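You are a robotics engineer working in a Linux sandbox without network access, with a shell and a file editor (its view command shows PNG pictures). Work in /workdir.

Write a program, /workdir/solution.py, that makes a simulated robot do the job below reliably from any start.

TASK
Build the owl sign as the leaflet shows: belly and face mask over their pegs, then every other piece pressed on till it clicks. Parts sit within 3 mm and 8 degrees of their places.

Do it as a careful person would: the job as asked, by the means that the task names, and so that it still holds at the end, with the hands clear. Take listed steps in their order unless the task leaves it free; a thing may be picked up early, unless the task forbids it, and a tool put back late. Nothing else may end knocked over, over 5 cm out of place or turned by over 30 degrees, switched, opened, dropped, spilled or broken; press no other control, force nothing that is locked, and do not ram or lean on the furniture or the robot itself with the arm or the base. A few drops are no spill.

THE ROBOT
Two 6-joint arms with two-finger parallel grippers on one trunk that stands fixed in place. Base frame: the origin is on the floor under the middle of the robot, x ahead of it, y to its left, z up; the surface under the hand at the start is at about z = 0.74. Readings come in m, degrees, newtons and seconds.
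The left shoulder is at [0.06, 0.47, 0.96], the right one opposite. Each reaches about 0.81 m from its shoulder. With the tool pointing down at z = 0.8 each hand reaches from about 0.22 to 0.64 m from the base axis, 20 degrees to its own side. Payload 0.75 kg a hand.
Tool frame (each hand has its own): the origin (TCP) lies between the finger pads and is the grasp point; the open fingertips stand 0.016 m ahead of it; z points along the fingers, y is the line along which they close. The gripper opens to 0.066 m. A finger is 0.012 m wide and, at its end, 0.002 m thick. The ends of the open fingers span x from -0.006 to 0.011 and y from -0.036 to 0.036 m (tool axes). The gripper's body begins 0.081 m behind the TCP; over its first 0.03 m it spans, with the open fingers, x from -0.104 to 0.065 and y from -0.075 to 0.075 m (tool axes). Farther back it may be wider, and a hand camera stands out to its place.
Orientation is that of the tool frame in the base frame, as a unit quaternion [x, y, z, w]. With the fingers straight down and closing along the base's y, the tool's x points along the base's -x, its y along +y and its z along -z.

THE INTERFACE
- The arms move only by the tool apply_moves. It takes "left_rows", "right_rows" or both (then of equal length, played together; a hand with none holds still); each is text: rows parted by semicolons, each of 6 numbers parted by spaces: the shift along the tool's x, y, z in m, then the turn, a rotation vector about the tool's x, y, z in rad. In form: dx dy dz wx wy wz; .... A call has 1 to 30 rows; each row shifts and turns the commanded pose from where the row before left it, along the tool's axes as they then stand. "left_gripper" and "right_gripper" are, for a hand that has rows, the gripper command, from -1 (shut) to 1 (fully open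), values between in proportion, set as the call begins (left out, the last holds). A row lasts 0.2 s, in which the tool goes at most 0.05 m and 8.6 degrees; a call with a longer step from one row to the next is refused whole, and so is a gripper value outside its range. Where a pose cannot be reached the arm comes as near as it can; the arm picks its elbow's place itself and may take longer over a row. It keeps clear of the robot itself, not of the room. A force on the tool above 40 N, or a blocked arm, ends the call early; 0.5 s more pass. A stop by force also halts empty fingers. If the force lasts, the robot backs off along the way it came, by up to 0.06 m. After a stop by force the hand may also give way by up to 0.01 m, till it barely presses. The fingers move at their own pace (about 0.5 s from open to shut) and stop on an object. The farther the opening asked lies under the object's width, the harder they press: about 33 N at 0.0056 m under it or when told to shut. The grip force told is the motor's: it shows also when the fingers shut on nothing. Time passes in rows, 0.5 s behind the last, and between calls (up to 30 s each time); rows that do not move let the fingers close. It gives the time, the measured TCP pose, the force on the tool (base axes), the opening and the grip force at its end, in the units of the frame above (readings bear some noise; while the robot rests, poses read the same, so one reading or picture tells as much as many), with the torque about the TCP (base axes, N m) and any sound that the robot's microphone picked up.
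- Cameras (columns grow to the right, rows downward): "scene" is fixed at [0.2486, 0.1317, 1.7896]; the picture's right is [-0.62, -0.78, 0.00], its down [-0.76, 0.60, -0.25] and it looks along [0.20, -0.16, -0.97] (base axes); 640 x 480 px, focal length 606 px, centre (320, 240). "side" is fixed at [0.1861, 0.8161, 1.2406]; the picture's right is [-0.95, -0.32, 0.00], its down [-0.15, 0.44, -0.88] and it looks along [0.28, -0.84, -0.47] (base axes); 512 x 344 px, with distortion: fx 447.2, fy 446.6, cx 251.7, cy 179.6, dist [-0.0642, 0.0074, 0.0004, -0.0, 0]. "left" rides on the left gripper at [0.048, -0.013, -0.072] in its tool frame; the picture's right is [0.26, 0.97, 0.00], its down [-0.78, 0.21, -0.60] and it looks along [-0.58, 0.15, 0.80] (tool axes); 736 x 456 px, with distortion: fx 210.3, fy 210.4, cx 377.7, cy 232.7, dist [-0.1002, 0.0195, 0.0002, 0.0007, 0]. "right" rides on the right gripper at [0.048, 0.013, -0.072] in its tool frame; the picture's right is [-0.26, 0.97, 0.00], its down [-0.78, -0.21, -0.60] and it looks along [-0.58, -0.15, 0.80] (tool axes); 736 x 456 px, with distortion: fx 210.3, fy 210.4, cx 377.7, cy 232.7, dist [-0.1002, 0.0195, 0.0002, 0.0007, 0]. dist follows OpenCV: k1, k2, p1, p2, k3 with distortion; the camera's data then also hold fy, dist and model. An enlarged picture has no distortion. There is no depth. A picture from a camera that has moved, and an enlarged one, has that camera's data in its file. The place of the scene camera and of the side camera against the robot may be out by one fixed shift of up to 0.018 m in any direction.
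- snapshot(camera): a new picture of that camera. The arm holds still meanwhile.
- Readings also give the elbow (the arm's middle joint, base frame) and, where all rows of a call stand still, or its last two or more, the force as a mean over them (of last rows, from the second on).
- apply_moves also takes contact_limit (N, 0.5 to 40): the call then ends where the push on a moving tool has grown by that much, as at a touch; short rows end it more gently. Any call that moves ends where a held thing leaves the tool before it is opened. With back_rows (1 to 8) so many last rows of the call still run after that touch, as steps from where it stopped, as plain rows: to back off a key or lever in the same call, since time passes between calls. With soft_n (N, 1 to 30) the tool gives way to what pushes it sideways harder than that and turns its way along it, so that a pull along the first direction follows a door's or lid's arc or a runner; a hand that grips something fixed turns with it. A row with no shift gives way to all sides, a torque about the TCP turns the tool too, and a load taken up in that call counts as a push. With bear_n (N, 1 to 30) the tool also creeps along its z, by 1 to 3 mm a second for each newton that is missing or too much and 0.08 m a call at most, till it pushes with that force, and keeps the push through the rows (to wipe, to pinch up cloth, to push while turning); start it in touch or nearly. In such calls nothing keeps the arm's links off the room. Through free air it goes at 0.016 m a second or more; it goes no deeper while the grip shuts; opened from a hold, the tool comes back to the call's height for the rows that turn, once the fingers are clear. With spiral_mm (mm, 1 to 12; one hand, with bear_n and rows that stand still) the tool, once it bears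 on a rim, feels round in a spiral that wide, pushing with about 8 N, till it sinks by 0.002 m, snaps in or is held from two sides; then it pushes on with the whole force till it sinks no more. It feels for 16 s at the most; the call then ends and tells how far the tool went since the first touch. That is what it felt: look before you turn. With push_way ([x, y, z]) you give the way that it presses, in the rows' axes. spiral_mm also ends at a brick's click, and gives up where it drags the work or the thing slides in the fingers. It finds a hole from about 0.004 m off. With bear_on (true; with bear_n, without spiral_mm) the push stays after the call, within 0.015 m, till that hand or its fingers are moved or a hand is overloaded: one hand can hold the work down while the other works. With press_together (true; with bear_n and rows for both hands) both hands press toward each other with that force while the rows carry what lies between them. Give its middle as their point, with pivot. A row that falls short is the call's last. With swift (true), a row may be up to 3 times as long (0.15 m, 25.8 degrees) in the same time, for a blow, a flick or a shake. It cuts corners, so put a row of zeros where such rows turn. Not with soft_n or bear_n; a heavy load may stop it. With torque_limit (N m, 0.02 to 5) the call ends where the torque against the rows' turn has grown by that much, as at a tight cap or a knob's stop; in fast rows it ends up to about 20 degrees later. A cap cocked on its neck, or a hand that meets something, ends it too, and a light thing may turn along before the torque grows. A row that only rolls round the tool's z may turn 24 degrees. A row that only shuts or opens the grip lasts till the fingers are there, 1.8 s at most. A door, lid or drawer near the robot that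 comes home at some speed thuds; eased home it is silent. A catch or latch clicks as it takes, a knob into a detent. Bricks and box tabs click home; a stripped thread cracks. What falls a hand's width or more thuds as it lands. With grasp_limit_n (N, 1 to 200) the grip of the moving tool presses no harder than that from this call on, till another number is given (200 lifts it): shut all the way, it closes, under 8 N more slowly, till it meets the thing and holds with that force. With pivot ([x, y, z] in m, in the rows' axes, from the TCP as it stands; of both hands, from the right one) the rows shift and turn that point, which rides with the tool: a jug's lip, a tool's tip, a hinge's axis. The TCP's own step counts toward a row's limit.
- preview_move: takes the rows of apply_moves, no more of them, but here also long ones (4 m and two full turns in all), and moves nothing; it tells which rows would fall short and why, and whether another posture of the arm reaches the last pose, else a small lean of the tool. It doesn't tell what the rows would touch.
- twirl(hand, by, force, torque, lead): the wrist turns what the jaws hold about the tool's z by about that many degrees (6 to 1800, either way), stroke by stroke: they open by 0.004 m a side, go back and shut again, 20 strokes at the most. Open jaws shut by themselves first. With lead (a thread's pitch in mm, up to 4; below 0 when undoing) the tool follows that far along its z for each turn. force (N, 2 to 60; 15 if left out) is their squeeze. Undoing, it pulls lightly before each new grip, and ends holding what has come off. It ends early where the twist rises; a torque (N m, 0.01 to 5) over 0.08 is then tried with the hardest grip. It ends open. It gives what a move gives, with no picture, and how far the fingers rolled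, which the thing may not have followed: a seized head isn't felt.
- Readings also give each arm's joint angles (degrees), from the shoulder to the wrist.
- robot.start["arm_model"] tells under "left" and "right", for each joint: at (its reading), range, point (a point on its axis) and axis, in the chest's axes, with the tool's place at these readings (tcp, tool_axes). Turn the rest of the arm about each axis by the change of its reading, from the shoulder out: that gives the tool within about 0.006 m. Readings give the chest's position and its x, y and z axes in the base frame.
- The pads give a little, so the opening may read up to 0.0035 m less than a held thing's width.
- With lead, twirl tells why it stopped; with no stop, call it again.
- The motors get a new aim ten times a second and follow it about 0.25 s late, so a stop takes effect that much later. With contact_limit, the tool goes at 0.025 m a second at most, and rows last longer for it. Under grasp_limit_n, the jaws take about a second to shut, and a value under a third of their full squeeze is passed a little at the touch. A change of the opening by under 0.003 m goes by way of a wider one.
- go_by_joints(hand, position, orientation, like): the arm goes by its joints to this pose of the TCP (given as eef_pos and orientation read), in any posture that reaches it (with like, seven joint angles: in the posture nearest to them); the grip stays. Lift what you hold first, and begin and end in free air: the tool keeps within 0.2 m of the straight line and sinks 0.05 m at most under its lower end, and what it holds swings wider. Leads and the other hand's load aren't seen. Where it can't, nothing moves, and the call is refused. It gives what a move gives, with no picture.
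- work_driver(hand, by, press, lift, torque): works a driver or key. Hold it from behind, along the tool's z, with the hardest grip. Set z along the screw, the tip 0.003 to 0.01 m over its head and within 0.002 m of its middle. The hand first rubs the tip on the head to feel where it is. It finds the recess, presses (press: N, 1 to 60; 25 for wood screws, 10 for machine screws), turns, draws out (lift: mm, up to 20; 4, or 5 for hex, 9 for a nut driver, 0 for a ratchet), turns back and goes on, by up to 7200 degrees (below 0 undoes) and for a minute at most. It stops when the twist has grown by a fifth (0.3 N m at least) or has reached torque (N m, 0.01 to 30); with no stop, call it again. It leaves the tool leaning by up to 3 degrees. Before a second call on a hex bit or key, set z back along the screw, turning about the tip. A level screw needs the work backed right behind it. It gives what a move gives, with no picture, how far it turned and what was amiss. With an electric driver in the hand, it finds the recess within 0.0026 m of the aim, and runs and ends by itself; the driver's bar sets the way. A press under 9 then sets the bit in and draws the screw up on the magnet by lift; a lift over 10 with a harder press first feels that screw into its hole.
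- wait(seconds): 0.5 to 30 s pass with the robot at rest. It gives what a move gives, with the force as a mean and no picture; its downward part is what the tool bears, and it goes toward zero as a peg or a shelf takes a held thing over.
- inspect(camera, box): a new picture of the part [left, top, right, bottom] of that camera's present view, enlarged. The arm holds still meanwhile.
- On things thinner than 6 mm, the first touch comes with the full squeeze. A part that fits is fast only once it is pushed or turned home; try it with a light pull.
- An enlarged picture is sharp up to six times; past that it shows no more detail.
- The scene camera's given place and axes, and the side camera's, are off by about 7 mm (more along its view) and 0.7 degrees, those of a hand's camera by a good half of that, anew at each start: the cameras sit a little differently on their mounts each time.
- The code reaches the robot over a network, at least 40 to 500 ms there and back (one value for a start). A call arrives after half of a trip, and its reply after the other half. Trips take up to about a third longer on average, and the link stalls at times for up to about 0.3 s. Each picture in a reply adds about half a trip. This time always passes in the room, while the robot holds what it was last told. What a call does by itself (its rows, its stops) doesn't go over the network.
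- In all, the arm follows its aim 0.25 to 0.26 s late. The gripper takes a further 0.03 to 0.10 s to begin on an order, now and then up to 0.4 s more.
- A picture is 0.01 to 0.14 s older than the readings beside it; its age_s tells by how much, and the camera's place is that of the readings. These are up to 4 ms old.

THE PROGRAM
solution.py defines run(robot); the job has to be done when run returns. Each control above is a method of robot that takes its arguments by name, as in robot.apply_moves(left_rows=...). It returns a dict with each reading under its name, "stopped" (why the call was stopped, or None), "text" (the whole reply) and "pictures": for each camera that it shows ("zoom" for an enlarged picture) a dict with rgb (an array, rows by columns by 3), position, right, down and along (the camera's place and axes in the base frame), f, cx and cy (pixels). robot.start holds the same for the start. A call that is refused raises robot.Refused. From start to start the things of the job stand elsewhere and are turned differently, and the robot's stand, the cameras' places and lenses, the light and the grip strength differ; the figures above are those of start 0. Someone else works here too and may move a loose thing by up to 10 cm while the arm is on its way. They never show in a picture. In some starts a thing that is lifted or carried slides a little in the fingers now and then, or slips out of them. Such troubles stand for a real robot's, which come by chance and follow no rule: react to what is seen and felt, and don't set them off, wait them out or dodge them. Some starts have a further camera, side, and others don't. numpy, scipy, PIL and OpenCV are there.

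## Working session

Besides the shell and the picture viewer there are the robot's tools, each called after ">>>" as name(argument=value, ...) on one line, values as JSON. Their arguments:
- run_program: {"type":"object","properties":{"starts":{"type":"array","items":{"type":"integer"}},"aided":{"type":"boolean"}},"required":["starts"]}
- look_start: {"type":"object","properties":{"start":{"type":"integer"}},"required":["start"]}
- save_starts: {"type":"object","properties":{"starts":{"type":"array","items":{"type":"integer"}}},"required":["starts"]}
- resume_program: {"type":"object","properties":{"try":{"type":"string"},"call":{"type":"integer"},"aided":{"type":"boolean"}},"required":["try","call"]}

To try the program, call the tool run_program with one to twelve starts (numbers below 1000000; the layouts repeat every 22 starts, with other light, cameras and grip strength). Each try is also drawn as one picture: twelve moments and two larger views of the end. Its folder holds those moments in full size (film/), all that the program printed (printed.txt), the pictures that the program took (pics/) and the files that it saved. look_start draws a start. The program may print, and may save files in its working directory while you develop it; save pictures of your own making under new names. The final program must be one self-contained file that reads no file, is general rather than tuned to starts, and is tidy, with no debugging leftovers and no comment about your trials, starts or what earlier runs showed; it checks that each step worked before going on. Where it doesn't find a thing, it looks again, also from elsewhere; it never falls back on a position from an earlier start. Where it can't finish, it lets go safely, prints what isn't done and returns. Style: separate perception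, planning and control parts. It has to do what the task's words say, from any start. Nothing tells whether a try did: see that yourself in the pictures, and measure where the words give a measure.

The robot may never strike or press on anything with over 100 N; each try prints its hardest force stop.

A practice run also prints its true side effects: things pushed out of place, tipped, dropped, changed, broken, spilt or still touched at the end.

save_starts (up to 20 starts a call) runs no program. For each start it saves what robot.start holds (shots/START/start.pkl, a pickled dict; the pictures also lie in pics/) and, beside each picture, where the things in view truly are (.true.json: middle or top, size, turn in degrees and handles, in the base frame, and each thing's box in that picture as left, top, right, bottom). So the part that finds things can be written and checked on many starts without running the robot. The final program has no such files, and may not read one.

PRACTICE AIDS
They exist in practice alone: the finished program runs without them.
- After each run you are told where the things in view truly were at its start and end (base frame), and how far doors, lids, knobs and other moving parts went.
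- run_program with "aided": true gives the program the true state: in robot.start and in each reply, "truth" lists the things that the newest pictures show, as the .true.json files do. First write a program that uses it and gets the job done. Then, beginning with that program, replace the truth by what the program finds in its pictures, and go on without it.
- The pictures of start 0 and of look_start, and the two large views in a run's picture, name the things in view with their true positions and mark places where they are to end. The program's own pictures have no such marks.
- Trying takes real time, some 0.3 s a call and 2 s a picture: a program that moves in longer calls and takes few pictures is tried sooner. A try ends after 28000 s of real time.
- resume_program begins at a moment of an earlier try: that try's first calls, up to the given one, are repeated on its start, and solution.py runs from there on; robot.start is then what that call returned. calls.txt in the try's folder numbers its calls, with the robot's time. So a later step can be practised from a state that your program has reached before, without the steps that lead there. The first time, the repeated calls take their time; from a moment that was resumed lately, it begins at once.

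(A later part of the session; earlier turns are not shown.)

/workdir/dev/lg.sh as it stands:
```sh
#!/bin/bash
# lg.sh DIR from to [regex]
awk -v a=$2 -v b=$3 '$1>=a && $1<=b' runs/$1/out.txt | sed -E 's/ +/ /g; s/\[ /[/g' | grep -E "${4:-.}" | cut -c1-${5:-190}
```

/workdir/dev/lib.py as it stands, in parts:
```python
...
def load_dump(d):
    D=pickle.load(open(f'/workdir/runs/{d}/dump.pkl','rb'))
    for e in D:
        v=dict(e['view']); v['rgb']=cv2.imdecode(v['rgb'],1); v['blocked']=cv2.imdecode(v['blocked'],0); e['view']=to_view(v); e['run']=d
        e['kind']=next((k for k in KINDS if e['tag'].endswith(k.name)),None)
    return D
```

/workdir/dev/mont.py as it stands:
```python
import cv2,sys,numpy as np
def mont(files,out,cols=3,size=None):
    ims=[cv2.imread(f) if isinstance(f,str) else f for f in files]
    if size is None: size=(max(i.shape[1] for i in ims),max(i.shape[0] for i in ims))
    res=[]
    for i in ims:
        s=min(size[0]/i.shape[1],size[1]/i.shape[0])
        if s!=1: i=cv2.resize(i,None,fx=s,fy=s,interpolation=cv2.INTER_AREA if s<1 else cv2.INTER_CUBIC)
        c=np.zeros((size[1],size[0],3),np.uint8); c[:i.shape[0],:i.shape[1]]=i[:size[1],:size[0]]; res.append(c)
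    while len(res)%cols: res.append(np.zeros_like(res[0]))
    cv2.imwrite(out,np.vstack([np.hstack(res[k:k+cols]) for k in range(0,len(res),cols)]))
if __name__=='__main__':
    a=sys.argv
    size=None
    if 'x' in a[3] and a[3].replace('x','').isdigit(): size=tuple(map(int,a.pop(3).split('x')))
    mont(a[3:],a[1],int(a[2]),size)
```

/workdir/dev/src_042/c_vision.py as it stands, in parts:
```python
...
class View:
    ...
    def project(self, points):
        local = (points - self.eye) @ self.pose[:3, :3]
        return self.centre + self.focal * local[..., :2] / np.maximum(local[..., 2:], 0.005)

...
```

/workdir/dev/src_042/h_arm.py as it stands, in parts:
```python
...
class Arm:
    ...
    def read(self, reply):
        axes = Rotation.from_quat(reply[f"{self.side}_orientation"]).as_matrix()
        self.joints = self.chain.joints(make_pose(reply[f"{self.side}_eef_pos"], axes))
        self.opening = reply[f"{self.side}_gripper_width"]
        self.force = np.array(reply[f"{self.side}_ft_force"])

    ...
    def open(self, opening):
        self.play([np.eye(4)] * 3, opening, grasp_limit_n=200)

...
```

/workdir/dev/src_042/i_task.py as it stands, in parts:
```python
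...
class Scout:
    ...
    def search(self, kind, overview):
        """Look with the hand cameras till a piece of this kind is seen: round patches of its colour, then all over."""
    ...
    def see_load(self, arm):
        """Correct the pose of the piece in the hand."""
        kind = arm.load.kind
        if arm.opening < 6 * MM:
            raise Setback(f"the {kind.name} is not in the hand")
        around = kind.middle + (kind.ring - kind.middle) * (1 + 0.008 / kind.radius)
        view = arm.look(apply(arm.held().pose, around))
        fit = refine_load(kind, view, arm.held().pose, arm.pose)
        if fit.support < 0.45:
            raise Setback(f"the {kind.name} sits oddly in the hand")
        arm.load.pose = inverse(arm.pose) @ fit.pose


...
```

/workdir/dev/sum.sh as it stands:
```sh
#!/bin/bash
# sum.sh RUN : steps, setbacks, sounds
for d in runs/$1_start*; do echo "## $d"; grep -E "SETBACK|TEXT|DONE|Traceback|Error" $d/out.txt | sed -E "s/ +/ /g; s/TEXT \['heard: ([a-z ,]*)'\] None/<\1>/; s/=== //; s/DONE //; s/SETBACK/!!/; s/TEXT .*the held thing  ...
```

>>> run_program(starts=[1103,1106,1108,1110,1111,1113,1114,1115,1116,1117,1120,1121], aided=true)

```text
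start 1103: the program ran to its end; ended at 1984 s after 635 calls; force stops 0; side effects: none; picture: runs/042_start1103/film.png
truly, at the start (base frame, m): owl plaque middle [0.527, -0.024, 0.764], turned -89.0 degrees; owl belly middle [0.356, 0.193, 0.754], turned 16.0 degrees; owl face mask middle [0.463, 0.221, 0.754], turned 178.0 degrees; owl branch middle [0.627, -0.235, 0.754], turned 51.0 degrees; owl right wing middle [0.327, -0.202, 0.75], turned 70.0 degrees; owl left wing middle [0.459, 0.366, 0.754], turned -24.0 degrees; owl beak middle [0.3, -0.022, 0.745], turned -143.0 degrees; owl eye middle [0.425, -0.299, 0.754], turned -124.0 degrees; owl eye middle [0.355, -0.278, 0.753], turned -120.0 degrees; owl moon middle [0.697, 0.23, 0.745], turned -12.0 degrees; beige work board middle [0.493, 0.025, 0.744], turned -90.0 degrees
truly, at the end (base frame, m): owl plaque middle [0.529, -0.023, 0.764], turned -89.0 degrees; owl belly middle [0.493, -0.023, 0.767], turned -89.0 degrees; owl face mask middle [0.568, -0.023, 0.767], turned -90.0 degrees; owl branch middle [0.627, -0.235, 0.754], turned 51.0 degrees; owl right wing middle [0.502, -0.059, 0.777], turned -89.0 degrees; owl left wing middle [0.501, 0.013, 0.777], turned -90.0 degrees; owl beak middle [0.55, -0.023, 0.777], turned -89.0 degrees; owl eye middle [0.574, 0.007, 0.777], turned 9.0 degrees; owl eye middle [0.556, -0.102, 0.778], turned -178.0 degrees; owl moon middle [0.697, 0.23, 0.745], turned -12.0 degrees
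Setback: the right arm did not get through: stopped in row 8 (right hand): the held thing left the tool; the commanded pose is now the measured one.
Setback: the right arm did not get through: stopped in row 5 (right hand): the held thing left the tool; the commanded pose is now the measured one.
Setback: the eye is not where it was.
Setback: the eye is not where it was.
Setback: the eye is not where it was.
Setback: the eye is not where it was.
Setback: the eye is not where it was.
Setback: the eye is not where it was.
Setback: the eye is not where it was.
Not done: eye, moon, branch.

start 1106: the program ran to its end; ended at 948 s after 499 calls; force stops 0; side effects: none; picture: runs/042_start1106/film.png
truly, at the start (base frame, m): owl plaque middle [0.462, -0.068, 0.764], turned -91.0 degrees; owl belly middle [0.412, 0.121, 0.754], turned -134.0 degrees; owl face mask middle [0.556, 0.182, 0.754], turned 90.0 degrees; owl branch middle [0.471, -0.411, 0.754], turned -1.0 degrees; owl right wing middle [0.481, -0.226, 0.754], turned 83.0 degrees; owl left wing middle [0.317, 0.112, 0.75], turned -144.0 degrees; owl beak middle [0.642, -0.31, 0.745], turned -135.0 degrees; owl eye middle [0.494, -0.34, 0.754], turned -31.0 degrees; owl eye middle [0.604, -0.165, 0.753], turned 86.0 degrees; owl moon middle [0.661, 0.094, 0.745], turned 145.0 degrees; beige work board middle [0.467, -0.068, 0.744], turned -91.0 degrees
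truly, at the end (base frame, m): owl plaque middle [0.463, -0.066, 0.764], turned -91.0 degrees; owl belly middle [0.427, -0.065, 0.767], turned -92.0 degrees; owl face mask middle [0.503, -0.066, 0.767], turned -91.0 degrees; owl branch middle [0.379, -0.065, 0.767], turned -91.0 degrees; owl right wing middle [0.436, -0.101, 0.777], turned -91.0 degrees; owl left wing middle [0.437, -0.029, 0.777], turned -91.0 degrees; owl beak middle [0.485, -0.066, 0.777], turned -91.0 degrees; owl eye middle [0.509, -0.095, 0.777], turned 141.0 degrees; owl eye middle [0.509, -0.037, 0.777], turned 138.0 degrees; owl moon middle [0.54, -0.152, 0.764], turned -93.0 degrees
Setback: the moon is not where it was.
The owl sign is built.

start 1108: the program ran to its end; ended at 743 s after 413 calls; force stops 0; side effects: none; picture: runs/042_start1108/film.png
truly, at the start (base frame, m): owl plaque middle [0.488, 0.025, 0.764], turned -90.0 degrees; owl belly middle [0.352, 0.198, 0.752], turned 4.0 degrees; owl face mask middle [0.633, 0.368, 0.753], turned 80.0 degrees; owl branch middle [0.566, -0.264, 0.754], turned 81.0 degrees; owl right wing middle [0.312, -0.162, 0.745], turned -16.0 degrees; owl left wing middle [0.435, 0.192, 0.754], turned -4.0 degrees; owl beak middle [0.667, 0.118, 0.745], turned 55.0 degrees; owl eye middle [0.382, -0.371, 0.745], turned -88.0 degrees; owl eye middle [0.496, -0.255, 0.754], turned -175.0 degrees; owl moon middle [0.545, 0.402, 0.745], turned 126.0 degrees; beige work board middle [0.493, 0.025, 0.744], turned -90.0 degrees
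truly, at the end (base frame, m): owl plaque middle [0.486, 0.023, 0.764], turned -89.0 degrees; owl belly middle [0.451, 0.022, 0.767], turned -89.0 degrees; owl face mask middle [0.526, 0.023, 0.767], turned -90.0 degrees; owl branch middle [0.403, 0.021, 0.767], turned -90.0 degrees; owl right wing middle [0.46, -0.014, 0.777], turned -89.0 degrees; owl left wing middle [0.459, 0.058, 0.777], turned -90.0 degrees; owl beak middle [0.508, 0.023, 0.777], turned -90.0 degrees; owl eye middle [0.533, -0.006, 0.777], turned 125.0 degrees; owl eye middle [0.532, 0.052, 0.777], turned -42.0 degrees; owl moon middle [0.566, -0.062, 0.764], turned -92.0 degrees
The owl sign is built.

start 1110: the program ran to its end; ended at 810 s after 418 calls; force stops 0; side effects: none; picture: runs/042_start1110/film.png
truly, at the start (base frame, m): owl plaque middle [0.368, 0.075, 0.764], turned 6.0 degrees; owl belly middle [0.597, 0.402, 0.745], turned -60.0 degrees; owl face mask middle [0.574, 0.241, 0.754], turned 77.0 degrees; owl branch middle [0.527, -0.259, 0.754], turned 27.0 degrees; owl right wing middle [0.664, -0.133, 0.745], turned -10.0 degrees; owl left wing middle [0.604, 0.056, 0.754], turned -120.0 degrees; owl beak middle [0.297, -0.26, 0.745], turned 176.0 degrees; owl eye middle [0.374, -0.137, 0.754], turned -78.0 degrees; owl eye middle [0.377, -0.198, 0.754], turned -154.0 degrees; owl moon middle [0.666, 0.139, 0.745], turned 13.0 degrees; beige work board middle [0.493, 0.025, 0.744], turned -90.0 degrees
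truly, at the end (base frame, m): owl plaque middle [0.369, 0.076, 0.764], turned 9.0 degrees; owl belly middle [0.374, 0.041, 0.767], turned 9.0 degrees; owl face mask middle [0.362, 0.116, 0.767], turned 9.0 degrees; owl branch middle [0.381, -0.006, 0.767], turned 9.0 degrees; owl right wing middle [0.408, 0.055, 0.777], turned 9.0 degrees; owl left wing middle [0.337, 0.044, 0.777], turned 8.0 degrees; owl beak middle [0.365, 0.098, 0.777], turned 9.0 degrees; owl eye middle [0.333, 0.117, 0.777], turned 132.0 degrees; owl eye middle [0.39, 0.126, 0.777], turned 27.0 degrees; owl moon middle [0.442, 0.167, 0.764], turned 6.0 degrees
The owl sign is built.

start 1111: the program ran to its end; ended at 994 s after 531 calls; force stops 0; side effects: none; picture: runs/042_start1111/film.png
truly, at the start (base frame, m): owl plaque middle [0.497, 0.032, 0.764], turned -89.0 degrees; owl belly middle [0.507, 0.186, 0.754], turned -95.0 degrees; owl face mask middle [0.617, 0.227, 0.754], turned 80.0 degrees; owl branch middle [0.476, -0.125, 0.754], turned 0.0 degrees; owl right wing middle [0.45, -0.264, 0.754], turned 69.0 degrees; owl left wing middle [0.634, 0.372, 0.754], turned -82.0 degrees; owl beak middle [0.379, -0.204, 0.754], turned -22.0 degrees; owl eye middle [0.552, -0.366, 0.745], turned 30.0 degrees; owl eye middle [0.322, -0.265, 0.745], turned 96.0 degrees; owl moon middle [0.482, 0.288, 0.754], turned -149.0 degrees; beige work board middle [0.502, 0.032, 0.744], turned -89.0 degrees
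truly, at the end (base frame, m): owl plaque middle [0.501, 0.029, 0.764], turned -90.0 degrees; owl belly middle [0.465, 0.029, 0.767], turned -90.0 degrees; owl face mask middle [0.54, 0.029, 0.767], turned -90.0 degrees; owl branch middle [0.417, 0.03, 0.767], turned -90.0 degrees; owl right wing middle [0.473, -0.007, 0.777], turned -90.0 degrees; owl left wing middle [0.474, 0.065, 0.777], turned -90.0 degrees; owl beak middle [0.522, 0.029, 0.777], turned -90.0 degrees; owl eye middle [0.547, 0.0, 0.777], turned 178.0 degrees; owl eye middle [0.547, 0.058, 0.777], turned 140.0 degrees; owl moon middle [0.579, -0.057, 0.764], turned -93.0 degrees
Setback: the right arm did not get through: stopped in row 8 (right hand): the held thing left the tool; the commanded pose is now the measured one.
Setback: the left arm did not get through: stopped in row 12 (left hand): the held thing left the tool; the commanded pose is now the measured one.
Setback: the right arm did not get through: stopped in row 14 (right hand): the held thing left the tool; the commanded pose is now the measured one.
The owl sign is built.

start 1113: the program ran to its end; ended at 806 s after 416 calls; force stops 0; side effects: none; picture: runs/042_start1113/film.png
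truly, at the start (base frame, m): owl plaque middle [0.515, 0.024, 0.764], turned -179.0 degrees; owl belly middle [0.343, 0.172, 0.751], turned 89.0 degrees; owl face mask middle [0.575, 0.228, 0.754], turned 93.0 degrees; owl branch middle [0.618, -0.283, 0.754], turned -174.0 degrees; owl right wing middle [0.453, -0.214, 0.754], turned -91.0 degrees; owl left wing middle [0.52, 0.38, 0.751], turned -35.0 degrees; owl beak middle [0.288, -0.114, 0.745], turned -173.0 degrees; owl eye middle [0.314, 0.009, 0.745], turned 1.0 degrees; owl eye middle [0.54, -0.191, 0.754], turned -163.0 degrees; owl moon middle [0.629, 0.369, 0.753], turned 3.0 degrees; beige work board middle [0.493, 0.025, 0.744], turned -90.0 degrees
truly, at the end (base frame, m): owl plaque middle [0.515, 0.024, 0.764], turned -179.0 degrees; owl belly middle [0.514, 0.06, 0.767], turned -179.0 degrees; owl face mask middle [0.515, -0.015, 0.767], turned -179.0 degrees; owl branch middle [0.514, 0.108, 0.767], turned -179.0 degrees; owl right wing middle [0.478, 0.051, 0.777], turned -179.0 degrees; owl left wing middle [0.55, 0.052, 0.777], turned -179.0 degrees; owl beak middle [0.515, 0.003, 0.777], turned -180.0 degrees; owl eye middle [0.486, -0.022, 0.777], turned -57.0 degrees; owl eye middle [0.544, -0.021, 0.777], turned 108.0 degrees; owl moon middle [0.43, -0.055, 0.764], turned 179.0 degrees
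The owl sign is built.

start 1114: the program ran to its end; ended at 1258 s after 633 calls; force stops 0; side effects: none; picture: runs/042_start1114/film.png
truly, at the start (base frame, m): owl plaque middle [0.488, 0.025, 0.764], turned -90.0 degrees; owl belly middle [0.5, 0.411, 0.745], turned 20.0 degrees; owl face mask middle [0.581, 0.289, 0.754], turned 77.0 degrees; owl branch middle [0.539, -0.21, 0.754], turned 28.0 degrees; owl right wing middle [0.298, -0.025, 0.745], turned -180.0 degrees; owl left wing middle [0.395, 0.255, 0.754], turned -64.0 degrees; owl beak middle [0.449, -0.358, 0.745], turned -85.0 degrees; owl eye middle [0.682, -0.18, 0.745], turned 7.0 degrees; owl eye middle [0.378, -0.29, 0.754], turned -40.0 degrees; owl moon middle [0.637, 0.138, 0.751], turned 58.0 degrees; beige work board middle [0.493, 0.025, 0.744], turned -90.0 degrees
truly, at the end (base frame, m): owl plaque middle [0.501, 0.031, 0.764], turned -88.0 degrees; owl belly middle [0.465, 0.029, 0.767], turned -88.0 degrees; owl face mask middle [0.54, 0.032, 0.767], turned -88.0 degrees; owl branch middle [0.418, 0.027, 0.767], turned -88.0 degrees; owl right wing middle [0.476, -0.006, 0.777], turned -87.0 degrees; owl left wing middle [0.472, 0.066, 0.777], turned -88.0 degrees; owl beak middle [0.523, 0.032, 0.777], turned -87.0 degrees; owl eye middle [0.546, 0.062, 0.777], turned -67.0 degrees; owl eye middle [0.548, 0.004, 0.777], turned -174.0 degrees; owl moon middle [0.583, -0.051, 0.764], turned -92.0 degrees
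The owl sign is built.

start 1115: the program ran to its end; ended at 1067 s after 594 calls; force stops 0; side effects: none; picture: runs/042_start1115/film.png
truly, at the start (base frame, m): owl plaque middle [0.462, -0.093, 0.764], turned -92.0 degrees; owl belly middle [0.41, 0.128, 0.754], turned -85.0 degrees; owl face mask middle [0.643, 0.103, 0.745], turned -68.0 degrees; owl branch middle [0.531, -0.405, 0.754], turned -106.0 degrees; owl right wing middle [0.491, -0.254, 0.754], turned -113.0 degrees; owl left wing middle [0.469, 0.207, 0.754], turned 165.0 degrees; owl beak middle [0.678, -0.232, 0.745], turned 68.0 degrees; owl eye middle [0.714, -0.318, 0.745], turned -20.0 degrees; owl eye middle [0.36, -0.284, 0.754], turned -52.0 degrees; owl moon middle [0.54, 0.239, 0.754], turned 106.0 degrees; beige work board middle [0.467, -0.094, 0.744], turned -92.0 degrees
truly, at the end (base frame, m): owl plaque middle [0.465, -0.092, 0.764], turned -92.0 degrees; owl belly middle [0.429, -0.091, 0.767], turned -92.0 degrees; owl face mask middle [0.505, -0.093, 0.767], turned -92.0 degrees; owl branch middle [0.381, -0.09, 0.767], turned -92.0 degrees; owl right wing middle [0.437, -0.128, 0.777], turned -91.0 degrees; owl left wing middle [0.439, -0.055, 0.777], turned -92.0 degrees; owl beak middle [0.486, -0.093, 0.777], turned -91.0 degrees; owl eye middle [0.51, -0.122, 0.777], turned -59.0 degrees; owl eye middle [0.512, -0.064, 0.777], turned 105.0 degrees; owl moon middle [0.541, -0.18, 0.764], turned -94.0 degrees
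The owl sign is built.

start 1116: the program ran to its end; ended at 798 s after 441 calls; force stops 0; side effects: none; picture: runs/042_start1116/film.png
truly, at the start (base frame, m): owl plaque middle [0.488, 0.025, 0.764], turned -90.0 degrees; owl belly middle [0.456, 0.19, 0.754], turned -157.0 degrees; owl face mask middle [0.341, 0.182, 0.752], turned -179.0 degrees; owl branch middle [0.565, -0.269, 0.754], turned 153.0 degrees; owl right wing middle [0.291, 0.032, 0.745], turned -132.0 degrees; owl left wing middle [0.439, 0.36, 0.754], turned -27.0 degrees; owl beak middle [0.563, -0.153, 0.754], turned 149.0 degrees; owl eye middle [0.272, -0.093, 0.745], turned 34.0 degrees; owl eye middle [0.364, -0.271, 0.754], turned -3.0 degrees; owl moon middle [0.665, 0.148, 0.745], turned 10.0 degrees; beige work board middle [0.493, 0.025, 0.744], turned -90.0 degrees
truly, at the end (base frame, m): owl plaque middle [0.49, 0.027, 0.764], turned -90.0 degrees; owl belly middle [0.454, 0.027, 0.767], turned -90.0 degrees; owl face mask middle [0.529, 0.027, 0.767], turned -90.0 degrees; owl branch middle [0.407, 0.027, 0.767], turned -90.0 degrees; owl right wing middle [0.463, -0.009, 0.777], turned -90.0 degrees; owl left wing middle [0.463, 0.063, 0.777], turned -90.0 degrees; owl beak middle [0.512, 0.027, 0.777], turned -90.0 degrees; owl eye middle [0.536, 0.056, 0.777], turned 94.0 degrees; owl eye middle [0.536, -0.002, 0.777], turned -128.0 degrees; owl moon middle [0.569, -0.058, 0.764], turned -92.0 degrees
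The owl sign is built.

start 1117: the program ran to its end; ended at 770 s after 440 calls; force stops 0; side effects: none; picture: runs/042_start1117/film.png
truly, at the start (base frame, m): owl plaque middle [0.416, -0.009, 0.764], turned 170.0 degrees; owl belly middle [0.61, 0.002, 0.754], turned 32.0 degrees; owl face mask middle [0.609, 0.139, 0.754], turned 77.0 degrees; owl branch middle [0.539, -0.313, 0.754], turned 83.0 degrees; owl right wing middle [0.287, -0.295, 0.745], turned 10.0 degrees; owl left wing middle [0.393, 0.239, 0.754], turned 109.0 degrees; owl beak middle [0.343, -0.317, 0.752], turned 169.0 degrees; owl eye middle [0.443, -0.169, 0.754], turned -83.0 degrees; owl eye middle [0.586, -0.164, 0.754], turned -31.0 degrees; owl moon middle [0.481, 0.319, 0.754], turned -70.0 degrees; beige work board middle [0.494, 0.002, 0.744], turned -92.0 degrees
truly, at the end (base frame, m): owl plaque middle [0.416, -0.009, 0.764], turned 171.0 degrees; owl belly middle [0.422, 0.026, 0.767], turned 171.0 degrees; owl face mask middle [0.41, -0.048, 0.767], turned 171.0 degrees; owl branch middle [0.429, 0.073, 0.767], turned 171.0 degrees; owl right wing middle [0.385, 0.023, 0.777], turned 171.0 degrees; owl left wing middle [0.456, 0.012, 0.777], turned 170.0 degrees; owl beak middle [0.413, -0.031, 0.777], turned 172.0 degrees; owl eye middle [0.437, -0.059, 0.777], turned 135.0 degrees; owl eye middle [0.38, -0.05, 0.777], turned 3.0 degrees; owl moon middle [0.319, -0.073, 0.764], turned 168.0 degrees
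The owl sign is built.

start 1120: the program ran to its end; ended at 719 s after 419 calls; force stops 0; side effects: none; picture: runs/042_start1120/film.png
truly, at the start (base frame, m): owl plaque middle [0.409, 0.039, 0.764], turned -2.0 degrees; owl belly middle [0.31, 0.255, 0.745], turned 43.0 degrees; owl face mask middle [0.642, 0.269, 0.751], turned 60.0 degrees; owl branch middle [0.407, -0.367, 0.745], turned 21.0 degrees; owl right wing middle [0.424, -0.218, 0.754], turned 178.0 degrees; owl left wing middle [0.514, 0.382, 0.751], turned -178.0 degrees; owl beak middle [0.515, -0.302, 0.754], turned -48.0 degrees; owl eye middle [0.592, -0.058, 0.754], turned 129.0 degrees; owl eye middle [0.348, -0.154, 0.751], turned -163.0 degrees; owl moon middle [0.523, 0.269, 0.754], turned -87.0 degrees; beige work board middle [0.493, 0.025, 0.744], turned -90.0 degrees
truly, at the end (base frame, m): owl plaque middle [0.409, 0.04, 0.764], turned -2.0 degrees; owl belly middle [0.408, 0.005, 0.767], turned -2.0 degrees; owl face mask middle [0.411, 0.08, 0.767], turned -2.0 degrees; owl branch middle [0.406, -0.043, 0.767], turned -2.0 degrees; owl right wing middle [0.444, 0.012, 0.777], turned -2.0 degrees; owl left wing middle [0.372, 0.015, 0.777], turned -3.0 degrees; owl beak middle [0.41, 0.062, 0.777], turned -2.0 degrees; owl eye middle [0.44, 0.085, 0.777], turned 127.0 degrees; owl eye middle [0.382, 0.087, 0.777], turned 88.0 degrees; owl moon middle [0.498, 0.115, 0.764], turned -5.0 degrees
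The owl sign is built.

start 1121: the program ran to its end; ended at 896 s after 449 calls; force stops 0; side effects: none; picture: runs/042_start1121/film.png
truly, at the start (base frame, m): owl plaque middle [0.481, 0.032, 0.764], turned -90.0 degrees; owl belly middle [0.386, 0.298, 0.754], turned -48.0 degrees; owl face mask middle [0.549, 0.222, 0.754], turned -90.0 degrees; owl branch middle [0.609, -0.203, 0.754], turned 106.0 degrees; owl right wing middle [0.349, -0.288, 0.753], turned -171.0 degrees; owl left wing middle [0.616, 0.319, 0.754], turned -179.0 degrees; owl beak middle [0.44, -0.312, 0.752], turned -140.0 degrees; owl eye middle [0.522, -0.123, 0.754], turned -86.0 degrees; owl eye middle [0.493, -0.299, 0.754], turned -110.0 degrees; owl moon middle [0.305, 0.145, 0.745], turned 110.0 degrees; beige work board middle [0.486, 0.032, 0.744], turned -90.0 degrees
truly, at the end (base frame, m): owl plaque middle [0.482, 0.031, 0.764], turned -89.0 degrees; owl belly middle [0.446, 0.031, 0.767], turned -89.0 degrees; owl face mask middle [0.521, 0.032, 0.767], turned -89.0 degrees; owl branch middle [0.398, 0.03, 0.767], turned -89.0 degrees; owl right wing middle [0.455, -0.005, 0.777], turned -89.0 degrees; owl left wing middle [0.454, 0.067, 0.777], turned -90.0 degrees; owl beak middle [0.503, 0.032, 0.777], turned -89.0 degrees; owl eye middle [0.527, 0.061, 0.777], turned -140.0 degrees; owl eye middle [0.528, 0.003, 0.777], turned 56.0 degrees; owl moon middle [0.561, -0.053, 0.764], turned -92.0 degrees
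Setback: the right arm did not get through: stopped in row 11 (right hand): the held thing left the tool; the commanded pose is now the measured one.
The owl sign is built.
```

```bash
cd /workdir; dev/sum.sh 042 700 | head -2; dev/lg.sh 042_start1103 330 520 "SETB|STEP|DONE|pick|piece|load|survey|TEXT|find|patches" 200
```

```text
## runs/042_start1103
84 belly; 158 face mask; 194 <snap>; 197 left wing; 216 SLIP; 216 !! right wing the right arm did not get through: stopped in row 8 (right hand): the held thing left the tool; the commanded pose is now the measured one; 249 <snap>; 252 right wing; 304 <snap>; 307 beak; 353 <snap>; 356 eye; 379 SLIP; 379 !! eye the right arm did not get through: stopped in row 5 (right hand): the held thing left the tool; the commanded pose is now the measured one; 418 !! eye the eye is not where it was; 455 !! eye the eye is not where it was; 490 !! eye the eye is not where it was; 526 !! eye the eye is not where it was; 563 !! eye the eye is not where it was; 592 !! eye the eye is not where it was; 630 !! e
 342 605.7 load eye sup 1.00 n 140 e 0.10 moved [0. 0. -0. 0.1 -0. -0.1] tilt 1.0 tip [-4.2 -3.2 -5.5] 0.0s
 353 618.2 TEXT ['heard: snap'] None
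 356 624.1 === DONE eye
 356 624.1 === STEP eye
 359 639.0 mv r park<overview<survey p [249. -532. 1017.6] err [-1. -2. -2.4 1.7 -1.9 0.4] F [1.8 0.1 0.5] w 65.9
 365 639.0 plaque overview<survey<locate sup 0.93 n 970 e 0.29 moved [-0.2 -0.4 0. 0.3 0.1 -0.1] 0.1s
 365 639.0 survey plaque [517.3 -30.8 759. ] -89.9 moon [691.3 218.3 750.2] t1; eye [339.3 -282.6 759. ] t29; branch [620.5 -244.3 758.8] t11;
 365 639.0 pick eye cost 0.9 right q [35. 25. 117. -4. 41. 28.] tip [-2.3 -0. -5.5] lean -2 w 37.0 0.3s
 367 647.4 piece eye see_piece<size_up<prepare merit 0.85 moved [0.1 -2. -2.1 -1.3 0.2 -1.6] at [339.4 -284.7 756.9] tilt 28.3 0.1s
 367 647.4 pick eye cost 1.0 right q [35. 26. 117. -5. 42. 31.] tip [-2.3 -0. -5.5] lean -2 w 37.0 0.2s
 377 661.8 load eye sup 1.00 n 140 e 0.11 moved [0. -1.3 -0.1 0.1 0.9 0.2] tilt 26.7 tip [-2.6 0.7 -5.3] 0.0s
 379 670.4 TEXT ['stopped in row 5 (right hand): the held thing left the tool; the commanded pose is now the measured one'] stopped in row 5 (right hand): the held thing left the tool; the commanded p
 379 670.4 === SETBACK eye the right arm did not get through: stopped in row 5 (right hand): the held thing left the tool; the commanded pose is now the measured one
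 382 675.1 === STEP eye
 384 686.4 mv r park<overview<survey p [248.1 -529.8 1022.1] err [-1.9 0.2 2.1 1. -1.8 0.1] F [1.9 -1. 0.2] w 66.3
 390 686.4 plaque overview<survey<locate sup 0.93 n 966 e 0.29 moved [-0.1 0. 0.2 0.3 -0. -0. ] 0.2s
 390 686.4 survey plaque [517.3 -30.8 759. ] -89.9 moon [691.3 218.3 750.2] t1; branch [620.5 -244.3 758.6] t12;
 390 686.4 patches [[854.5 -294.4 756. ]]
 393 707.5 find note_pieces<search<locate
 393 707.5 find note_pieces<search<locate
 393 707.5 find note_pieces<search<locate
 396 729.5 find note_pieces<search<locate
 396 729.5 find note_pieces<search<locate
 396 729.5 find note_pieces<search<locate
 401 763.6 find note_pieces<search<locate
 401 763.6 find note_pieces<search<locate
 401 763.6 find note_pieces<search<locate
 404 787.0 find note_pieces<search<locate
 404 787.0 find note_pieces<search<locate
 404 787.0 find note_pieces<search<locate
 407 806.0 find note_pieces<search<locate
 407 806.0 find note_pieces<search<locate
 407 806.0 find note_pieces<search<locate
 410 828.4 find note_pieces<search<locate
 410 828.4 find note_pieces<search<locate
 410 828.4 find note_pieces<search<locate
 413 852.3 find note_pieces<search<locate
 413 852.3 find note_pieces<search<locate
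 413 852.3 find note_pieces<search<locate eye 0.61 [544. -108.4 774.7] t13 n[0.2 -0. 1. ]
 413 852.3 pick eye cost 1.1 right q [31. 52. 64. 22. 45. 157.] tip [1.5 1.5 -4.7] lean -22 w 37.0 0.2s
 417 880.3 piece eye see_piece<size_up<prepare merit -0.02 moved [0.2 0.7 -1.9 -9.4 -8.3 0.9] at [543.5 -104.8 770.2] tilt 8.2 0.5s
 418 880.3 find see_piece<size_up<prepare
 418 880.3 === SETBACK eye the eye is not where it was
 421 890.0 === STEP eye
 423 899.5 mv r park<overview<survey p [247.3 -528.3 1022.2] err [-2.7 1.7 2.2 0.9 -1.8 -0.3] F [1.7 -0.2 0.4] w 66.2
 429 899.5 plaque overview<survey<locate sup 0.93 n 966 e 0.29 moved [-0. 0. 0.1 0.3 -0. -0. ] 0.3s
 429 899.5 survey plaque [517.3 -30.8 759. ] -89.9 moon [691.3 218.3 750.2] t1; branch [620.5 -244.3 758.7] t11;
 429 899.5 patches 
 433 927.1 find note_pieces<search<locate
 433 927.1 find note_pieces<search<locate
 433 927.1 find note_pieces<search<locate
 438 961.5 find note_pieces<search<locate
 438 961.5 find note_pieces<search<locate
 438 961.5 find note_pieces<search<locate
 441 982.7 find note_pieces<search<locate
 441 982.7 find note_pieces<search<locate
 441 982.7 find note_pieces<search<locate
 444 1001.8 find note_pieces<search<locate
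 444 1001.8 find note_pieces<search<locate
 444 1001.8 find note_pieces<search<locate
 447 1022.4 find note_pieces<search<locate
 447 1022.4 find note_pieces<search<locate
 447 1022.4 find note_pieces<search<locate
 450 1043.6 find note_pieces<search<locate
 450 1043.6 find note_pieces<search<locate
 450 1043.6 find note_pieces<search<locate eye 0.61 [544. -108.5 774.8] t13 n[0.2 -0. 1. ]
 450 1043.6 pick eye cost 1.9 right q [29. 55. 59. 30. 52. 137.] tip [1.1 1.9 -4. ] lean -25 w 37.0 0.2s
 454 1070.0 piece eye see_piece<size_up<prepare merit -0.02 moved [-0.7 -0.4 -9.7 -2.3 -12.9 0. ] at [542.5 -105.8 762.4] tilt 0.0 0.5s
 455 1070.0 find see_piece<size_up<prepare
 455 1070.0 === SETBACK eye the eye is not where it was
 458 1079.2 === STEP eye
 460 1087.9 mv r park<overview<survey p [248.2 -530.3 1022.4] err [-1.8 -0.3 2.4 1. -1.7 0. ] F [1.2 0.3 1.3] w 66.2
 466 1087.9 plaque overview<survey<locate sup 0.93 n 966 e 0.29 moved [-0. 0. 0.1 0.3 -0. -0. ] 0.2s
 466 1087.9 survey plaque [517.3 -30.8 759. ] -89.9 moon [691.3 218.3 750.2] t1; branch [620.5 -244.3 758.7] t11;
 466 1087.9 patches 
 470 1113.7 find note_pieces<search<locate
 470 1113.7 find note_pieces<search<locate
 470 1113.7 find note_pieces<search<locate
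 475 1146.4 find note_pieces<search<locate
 475 1146.4 find note_pieces<search<locate
 475 1146.4 find note_pieces<search<locate
 478 1169.6 find note_pieces<search<locate
 478 1169.6 find note_pieces<search<locate
 478 1169.6 find note_pieces<search<locate
 481 1191.3 find note_pieces<search<locate
 481 1191.3 find note_pieces<search<locate
 481 1191.3 find note_pieces<search<locate
 484 1212.7 find note_pieces<search<locate
 484 1212.7 find note_pieces<search<locate
 484 1212.7 find note_pieces<search<locate
 487 1236.0 find note_pieces<search<locate
 487 1236.0 find note_pieces<search<locate
 487 1236.0 find note_pieces<search<locate eye 0.58 [544.1 -108.4 774.4] t14 n[0.2 -0.1 1. ]
 487 1236.0 pick eye cost 0.9 right q [37. 49. 70. 2. 35. -161.] tip [2.1 -1.2 -5.1] lean -23 w 37.0 0.3s
 489 1253.0 piece eye see_piece<size_up<prepare merit -0.02 moved [0.5 0.9 7. -3.9 -13.5 -0. ] at [544. -105. 779.3] tilt 0.1 0.7s
 490 1253.0 find see_piece<size_up<prepare
 490 1253.0 === SETBACK eye the eye is not where it was
 493 1263.6 === STEP eye
 496 1278.9 mv r park<overview<survey p [248.9 -528.7 1022.1] err [-1.1 1.3 2.1 0.9 -1.6 0.1] F [2.1 -0.1 1.3] w 66.2
 502 1278.9 plaque overview<survey<locate sup 0.93 n 967 e 0.29 moved [-0.1 0. 0.2 0.3 -0. -0. ] 0.2s
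 502 1278.9 survey plaque [517.3 -30.8 759. ] -89.9 moon [691.3 218.3 750.2] t1; branch [620.5 -244.3 758.7] t11;
 502 1278.9 patches 
 506 1303.7 find note_pieces<search<locate
 506 1303.7 find note_pieces<search<locate
 506 1303.7 find note_pieces<search<locate
 511 1334.8 find note_pieces<search<locate
 511 1334.8 find note_pieces<search<locate
 511 1334.8 find note_pieces<search<locate
 514 1358.3 find note_pieces<search<locate
 514 1358.3 find note_pieces<search<locate
 514 1358.3 find note_pieces<search<locate
 517 1379.5 find note_pieces<search<locate
 517 1379.5 find note_pieces<search<locate
 517 1379.5 find note_pieces<search<locate
 520 1401.8 find note_pieces<search<locate
 520 1401.8 find note_pieces<search<locate
 520 1401.8 find note_pieces<search<locate
```

```bash
cd /workdir; dev/lg.sh 042_start1103 376 383 . 200; tail -1 runs/042_start1103/out.txt | cut -c1-900; python3 - <<'EOF'
exec(open('/workdir/dev/lib.py').read())
D=load_dump('042_start1103'); ims=[]; seen=set()
for e in D:
    if e['n'] in (390,393,396,413,417,418) and e['n'] not in seen:
        seen.add(e['n']); im=e['view'].rgb.astype(np.uint8)[:,:,::-1]
        if e['n']==390:
            c=e['view'].project(np.array([.544,-.105,.77])).astype(int); im=im[c[1]-90:c[1]+90,c[0]-145:c[0]+145]
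        ims.append(im)
mont(ims,'view/a.jpg',3,(490,304))
EOF
```

```text
 376 661.8 mv r rise<take<fetch p [339.1 -285.5 795. ] err [-3.8 -1.8 -1.7 -0.3 0.6 -0.2] F [-0.4 0.2 -1.6] w 35.7
 377 661.8 load eye sup 1.00 n 140 e 0.11 moved [0. -1.3 -0.1 0.1 0.9 0.2] tilt 26.7 tip [-2.6 0.7 -5.3] 0.0s
 379 670.4 TEXT ['stopped in row 5 (right hand): the held thing left the tool; the commanded pose is now the measured one'] stopped in row 5 (right hand): the held thing left the tool; the commanded p
 379 670.4 mv r travel<hover<put_on p [543.7 -83.8 817.6] err [-12.2 -21.3 -4.5 -0.1 -2.5 -17. ] F [2.6 2.1 -1. ] w 0.0
 379 670.4 === SETBACK eye the right arm did not get through: stopped in row 5 (right hand): the held thing left the tool; the commanded pose is now the measured one
 380 671.4 relax r moved [-1.7 0.3 -1.7 -0.1 0.3 0.3] F [3.8 2.6 -1.4]
 381 672.8 open r moved [-0. -0.6 -1.5 0.1 -0.3 0. ] F [4.1 3.9 -1.3] w 5.9
 382 675.1 mv r rise<recover<persist p [541.3 -85.2 844. ] err [-0.7 -1.1 -0.4 -0.1 -0. -0.2] F [0.6 0.9 -2.1] w 5.9
 382 675.1 === STEP eye
 635 1983.8 TRUTH owl plaque [529. -23. 764.] y-89.0 t0; owl belly [493. -23. 767.] y-89.0 t0; owl face mask [568. -23. 767.] y-90.0 t0; owl branch [ 627. -235.  754.] y51.0 t9; owl right wing [502. -59. 777.] y-89.0 t0; owl left wing [501.  13. 777.] y-90.0 t0; owl beak [550. -23. 777.] y-89.0 t0; owl eye [574.   7. 777.] y9.0 t0; owl eye [ 556. -102.  778.] y-178.0 t90; owl moon [697. 230. 745.] y-12.0 t0;
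```

View /workdir/view/a.jpg

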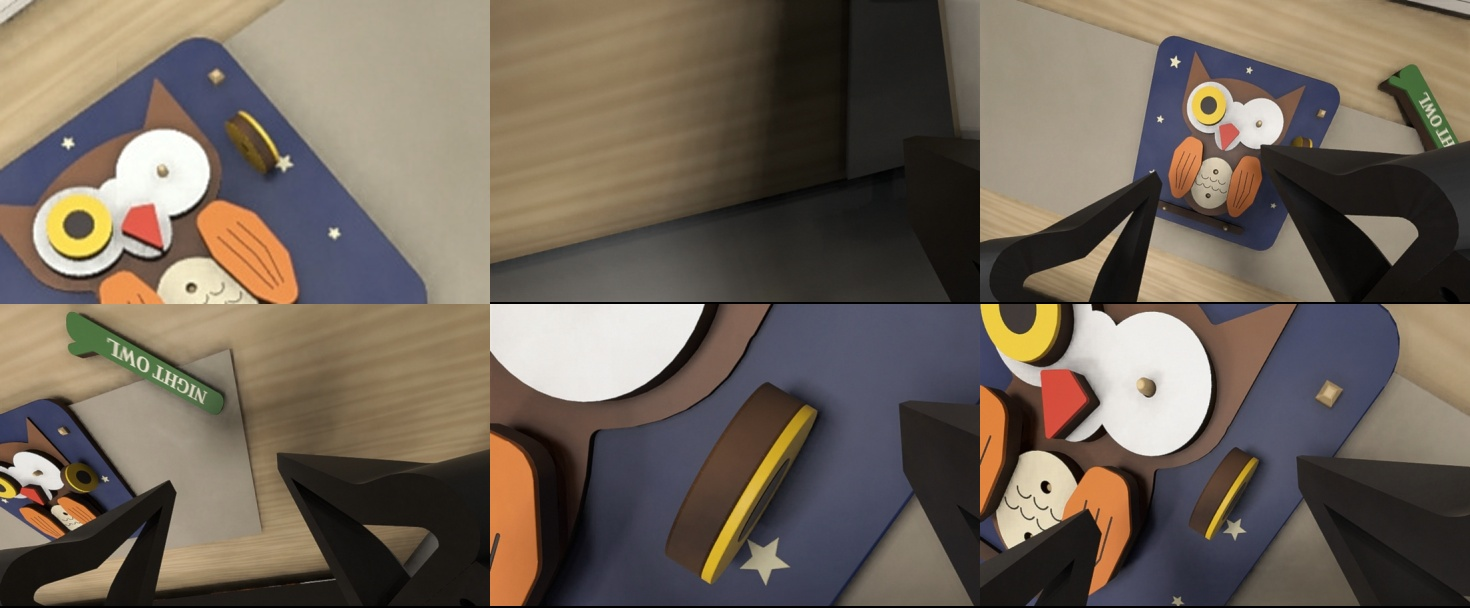

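```bash
cd /workdir; cat > dev/t37.py <<'EOF'
# slips: where, and how the piece landed
exec(open('/workdir/dev/lib.py').read())
import re,os
for d in sorted(glob.glob('runs/0[2-9]*_start*')):
    if not os.path.exists(d+'/out.txt') or not os.path.exists(d+'/dump.pkl'): continue
    L=open(d+'/out.txt').read().split('\n'); D=None
    for i,l in enumerate(L):
        if 'SETBACK' in l and ('held thing left' in l or 'not in the hand' in l):
            n=int(l.split()[0]); name=re.search(r'SETBACK (.*?) the ',l); name=name.group(1) if name else '?'
            mv=[x for x in L[:i] if ' mv ' in x or ' cr ' in x][-1]; cl=[x for x in L[:i] if ' close ' in x][-1]
            D=D or pickle.load(open(d+'/dump.pkl','rb'))
            e=[e for e in D if e['n']>n and e['tag']=='scene' and e['truth']]
            T=[(t['centre'][2],t['tilt']) for t in e[0]['truth'] if name in t['name']] if e else None
            m=re.search(r'(mv|cr) . (\S+) (p \[.*?\])?',mv)
            print(d[5:],n,name,m.group(2)[:22],re.sub(' +',' ',m.group(3) or ''),f'{float(l.split()[1])-float(cl.split()[1]):.0f}s after close',T)
EOF
python3 dev/t37.py; ls -d runs/0[2-9]*_start* | wc -l
```

```text
022_start450 260 beak travel<hover<put_on p [ 324.1 -173.9 776.1] 5s after close [(0.745, 0)]
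024_start40 86 the right arm did not get through: stopped in row 3 (right hand): lower<take  0s after close []
024_start40 113 the right arm did not get through: stopped in row 5 (right hand): rise<take<go p [ 687.5 -225.3 774.2] 2s after close []
025_start669 163 left wing rise<take<fetch p [634.1 66.2 789.5] 2s after close [(0.745, 0)]
025_start672 141 face mask rise<take<fetch p [676.5 204. 767.7] 2s after close [(0.745, 0)]
025_start676 133 face mask rise<take<fetch p [327.7 236.6 785.6] 2s after close [(0.745, 0)]
025_start679 702 face mask rise<take<fetch p [573.8 261. 769.5] 1s after close [(0.754, 0)]
025_start679 745 face mask rise<take<fetch p [347.3 -54.2 786.6] 2s after close [(0.745, 0)]
93Traceback (most recent call last):
  File "/workdir/dev/t37.py", line 10, in <module>
    mv=[x for x in L[:i] if ' mv ' in x or ' cr ' in x][-1]; cl=[x for x in L[:i] if ' close ' in x][-1]
                                                                ~~~~~~~~~~~~~~~~~~~~~~~~~~~~~~~~~~~~^^^^
IndexError: list index out of range
```

```bash
cd /workdir; sed -i "s/cl=\[x for x in L\[:i\] if ' close ' in x\]\[-1\]/cl=([L[0]]+[x for x in L[:i] if ' close ' in x])[-1]/" dev/t37.py; python3 dev/t37.py | tail -n +9; sed -n 46,205p src/c_vision.py
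```

```text
027_start449 49 the left wing is not in rise<take<go p [628.2 51.1 789.3] 102s after close None
027_start669 50 the left arm did not get through: stopped in row 3 (left hand): rise<take<go p [635.5 64. 769.5] 102s after close None
027_start9 49 the left wing is not in rise<take<go p [642.1 80.1 788.2] 96s after close None
028_start449 164 left wing rise<take<fetch p [634.1 49.6 787. ] 2s after close [(0.745, 0)]
028_start892 142 face mask rise<take<fetch p [644.5 186.1 785.7] 3s after close [(0.75, 9)]
028_start898 500 branch rise<take<fetch p [ 698.9 -231.5 771.2] 1s after close [(0.745, 0)]
028_start898 520 branch rise<take<fetch p [ 692. -163. 781.8] 2s after close [(0.745, 0)]
034_start911 46 the left arm did not get through: stopped in row 8 (left hand): rise<take<go p [652.6 55.6 785.4] 3s after close []
034_start911 68 the left arm did not get through: stopped in row 8 (left hand): rise<take<go p [658.6 49.7 784.7] 3s after close []
034_start933 88 the left arm did not get through: stopped in row 3 (left hand): lower<take  0s after close []
035_start449 48 the left arm did not get through: stopped in row 8 (left hand): travel<lay_down<go p [638.5 44.7 788.7] 6s after close []
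039_start1119 103 face mask rise<take<fetch p [703.3 225. 783.9] 3s after close [(0.753, 10)]
039_start1119 503 branch rise<take<fetch p [ 605.9 -372.4 791.1] 2s after close [(0.754, 0)]
042_start1103 216 right wing rise<take<fetch p [ 309.7 -209.9 790.7] 3s after close [(0.745, 0)]
042_start1103 379 eye travel<hover<put_on p [543.7 -83.8 817.6] 11s after close [(0.777, 0), (0.778, 90)]
042_start1111 293 eye travel<lay_down<fetch p [ 348. -227. 780.5] 5s after close [(0.745, 0), (0.745, 0)]
042_start1111 338 eye travel<hover<put_on p [431.4 -39.7 819.5] 6s after close [(0.745, 0), (0.752, 24)]
042_start1111 456 moon travel<hover<put_on p [476.1 28.9 822.5] 6s after close [(0.767, 12)]
042_start1121 407 branch travel<hover<put_on p [ 523.6 -171.8 799.4] 6s after close [(0.754, 0)]
        column, row = np.moveaxis(np.clip(np.rint(pixels), 0, limit).astype(int), -1, 0)
        return np.all((pixels > margin) & (pixels < limit - margin), -1) & (blocked[row, column] == 0)

    def cover(self, solids=(), plane=None):
        """The pixels that are missing, or lie behind the foreground or these solids, as far as over the plane."""
        blocked = self.blocked.copy()
        for group, margin in ((solids, 3), (self.foreground, 2 + int(0.012 * self.focal[0]))):
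            behind = np.zeros_like(blocked)
            for rings in group if plane is None else parts_over(plane, group):
                fill_solid(behind, *np.clip(self.project(rings), -5000, 5000).round().astype(np.int32))
            blocked |= cv2.dilate(behind, np.ones((2 * margin + 1,) * 2, np.uint8))
        return blocked


def fill_solid(image, lower, upper):
    for ring in (lower, upper):
        cv2.fillPoly(image, [ring], 1)
    for wall in np.stack([lower, upper, np.roll(upper, 1, 0), np.roll(lower, 1, 0)], 1):
        cv2.fillConvexPoly(image, wall, 1)


def parts_over(plane, solids):
    """What rises over the plane z = 0 of this pose, of solids that are each a lower and an upper ring."""
    for lower, upper in solids:
        low, high = ((ring - plane[:3, 3]) @ plane[:3, 2] for ring in (lower, upper))
        if max(low.max(), high.max()) > 2.5 * MM:
            share = np.clip(-low / np.maximum(high - low, 1e-6), 0, 1)
            yield np.stack([lower + share[:, None] * (upper - lower), upper])


def log_colour(rgb):
    return np.log(rgb + 14.0)


def seen_logs(view, points, blocked=None):
    pixels = view.project(points)
    pixels = pixels[view.shows(pixels, blocked)]
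    return log_colour(view.colours(pixels)) if len(pixels) else np.zeros((0, 3))


def likeness(colours, reference, shade):
    """From 0 to 1, how well log colours agree with a reference that may be shaded by this much."""
    gap = colours - reference
    brightness = gap.mean(-1)
    hue = norm(gap - brightness[..., None])
    return np.exp(-0.5 * ((hue / 0.17) ** 2 + (brightness / shade) ** 2))


def face_colours(view, blocked, model, pose):
    """For each point of a model's outline, its face's log colour as a whole and as it is lit near that point."""
    colours = np.zeros((len(model.points), 2, 3))
    for number, inner in enumerate(model.inner_points):
        pixels = view.project(apply(pose, inner))
        logs, shows = log_colour(view.colours(pixels)), view.shows(pixels, blocked)
        if shows.any():
            chosen, whole = model.face_index == number, np.median(logs[shows], 0)
            gap = np.median(((logs - whole) * shows[:, None])[model.neighbours[chosen]], 1)
            brightness = gap.mean(1, keepdims=True)
            colours[chosen, 0] = whole
            colours[chosen, 1] = whole + np.clip(brightness, -1.2, 0.4) + np.clip(gap - brightness, -0.12, 0.12)
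    return colours


class Edges:
    """Points of a model's outline and where one view shows them, given what hides its top and its foot."""

    def __init__(self, view, hidden, model, pose, reach):
        self.view = view
        normals = model.normals @ pose[:3, :3].T
        sight = unit(view.eye - apply(pose, model.points))
        facing = np.sum(normals * sight, -1)
        band = model.band * (facing > 0)
        points = model.points - band[:, None] * UP
        world = apply(pose, points)
        pixels = view.project(world)
        tangents = view.project(world + MM * np.cross(pose[:3, 2], normals)) - pixels
        across = unit(tangents[:, ::-1] * (-1, 1))
        scale = view.focal[0] / np.maximum((world - view.eye) @ view.pose[:3, 2], 0.005)
        foot_shows = view.shows(pixels, hidden[-1]) & (facing * THICKNESS * scale > 4)
        keep = np.where(model.is_foot, foot_shows, view.shows(pixels, hidden[0])) & (sight @ pose[:3, 2] > 0.1)
        self.points, self.across, self.scale = points[keep], across[keep], scale[keep]
        self.pixels, self.is_foot, self.weights = pixels[keep], model.is_foot[keep], model.weights[keep]
        self.strength = np.zeros(keep.sum())
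        if keep.any():
            shade = np.where(band * facing * scale > 1.5, 0.8, model.shade)
            self._search(face_colours(view, hidden[0], model, pose)[keep], shade[keep, None], reach)

    def _search(self, colours, shade, reach):
        """Along each normal, take the best step from the face's colour to any other."""
        reach = np.clip(reach * self.scale, 2.5, 45)[:, None]
        half = int(np.ceil(reach.max())) + 6
        steps = np.arange(-half, half + 1.0)
        line = self.pixels[:, None] + steps[:, None] * self.across[:, None]
        along = self.across[:, None, ::-1] * (-1, 1)
        profile = np.mean([self.view.colours(line + side * along) for side in (-1, 0, 1)], 0)
        logs = log_colour(profile)
        at = lambda values, offset: values[:, 6 + offset:len(steps) - 6 + offset]
        change = norm(np.gradient(profile, axis=1))
        like = np.maximum(*(likeness(logs, colours[:, None, k], shade) for k in (0, 1)))
        inside = np.maximum(at(like, -2), at(like, -3))
        outside = (at(like, 2) + at(like, 4) + at(like, 6)) / 3
        darkness = np.clip((colours[:, 0].max() - at(logs, -2).max(-1)) / 0.8, 0, 1)
        brightening = at(logs, 2).mean(-1) > at(logs, -2).mean(-1)
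        fitting = np.where(self.is_foot[:, None], darkness * brightening, inside * (1 - 0.7 * outside))
        contrast = norm(at(logs, 2) - at(logs, -2))
        peak = (at(change, 0) >= at(change, -1)) & (at(change, 0) > at(change, 1))
        sharpness = at(change, 0) / (at(change, 0) + 5)
        score = fitting * peak * sharpness * np.minimum(contrast / 0.4, 1)
        offsets = steps[6:-6]
        best = np.argmax(score * np.exp(-0.7 * (offsets / reach) ** 2) * (np.abs(offsets) <= reach + 0.5), 1)
        rows = np.arange(len(best))
        before, middle, after = (at(change, k)[rows, best] for k in (-1, 0, 1))
        fraction = np.clip(0.5 * (before - after) / np.minimum(before - 2 * middle + after, -1e-6), -0.5, 0.5)
        self.strength = np.clip(score[rows, best] / 0.25 - 0.2, 0, 1)
        self.pixels = self.pixels + (offsets[best] + fraction)[:, None] * self.across


class Fit:
    """A pose, the share and number of visible outline points that confirm it, and their relative error."""

    def __init__(self, pose, support=0.0, count=0, error=np.inf):
        self.pose, self.support, self.count, self.error = pose, support, count, error


def fit_edges(models, view, pose, reach, leeway, solids=(), axes=np.eye(3)):
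    """Refine the pose of models that are fixed to each other, starting within reach of the truth.

    leeway holds the standard deviations, along and about the axes, by which it may differ from the start.
    """
    prior = pose
    whiten = np.kron(np.eye(2), axes.T) / np.array(leeway)[:, None]
    stiffness = whiten.T @ whiten
    hidden = {floor: [view.cover(solids, pose @ flat_pose(0, 0, floor))] for floor in {m.floor for m in models}}
    if models[0].is_foot.any():
        hidden[models[0].floor].append(view.cover(solids))
    probes = np.diag([1e-5] * 3 + [1e-4] * 3)
    reaches = [reach]
    while reaches[-1] > 0.8 * MM:
        reaches.append(reaches[-1] * 0.55)
    for reach in reaches + reaches[-1:]:
        edges = [Edges(view, hidden[model.floor], model, pose, reach) for model in models]
        points, pixels, across, is_foot, weights, scale, strength = (
            np.concatenate([getattr(e, name) for e in edges])
            for name in ("points", "pixels", "across", "is_foot", "weights", "scale", "strength"))
        if np.sum(strength > 0.5) < 8:
            return Fit(pose)
        misses = lambda at: np.sum((view.project(apply(at, points)) - pixels) * across, -1)
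        residual = misses(pose)
        jacobian = np.stack([(misses(nudged(pose, p)) - residual) / p.sum() for p in probes], 1)
        for width in (1.2, 0.7, 0.45):
            limit = np.maximum(width * np.minimum(reach * scale, 45), 1.3)
            trust = strength * weights * np.maximum(1 - (residual / limit) ** 2, 0) ** 2
            weight = trust / np.maximum(np.maximum(0.5, 0.25 * limit), 0.2 * MM * scale) ** 2
            normal = jacobian.T @ (weight[:, None] * jacobian) + stiffness
            step = -np.linalg.solve(normal, jacobian.T @ (weight * residual) + stiffness @ difference(pose, prior))
            pose = nudged(pose, step)
            residual = misses(pose)
    agrees = (np.abs(residual) < np.maximum(1.0, 0.25 * MM * scale)) & (strength > 0.3)
    error = np.sqrt(np.sum(trust * (residual / np.maximum(1.0, 0.25 * MM * scale)) ** 2) / max(trust.sum(), 1e-6))
    return Fit(pose, np.average(agrees, weights=weights), int(np.sum(agrees & ~is_foot)), error)
```

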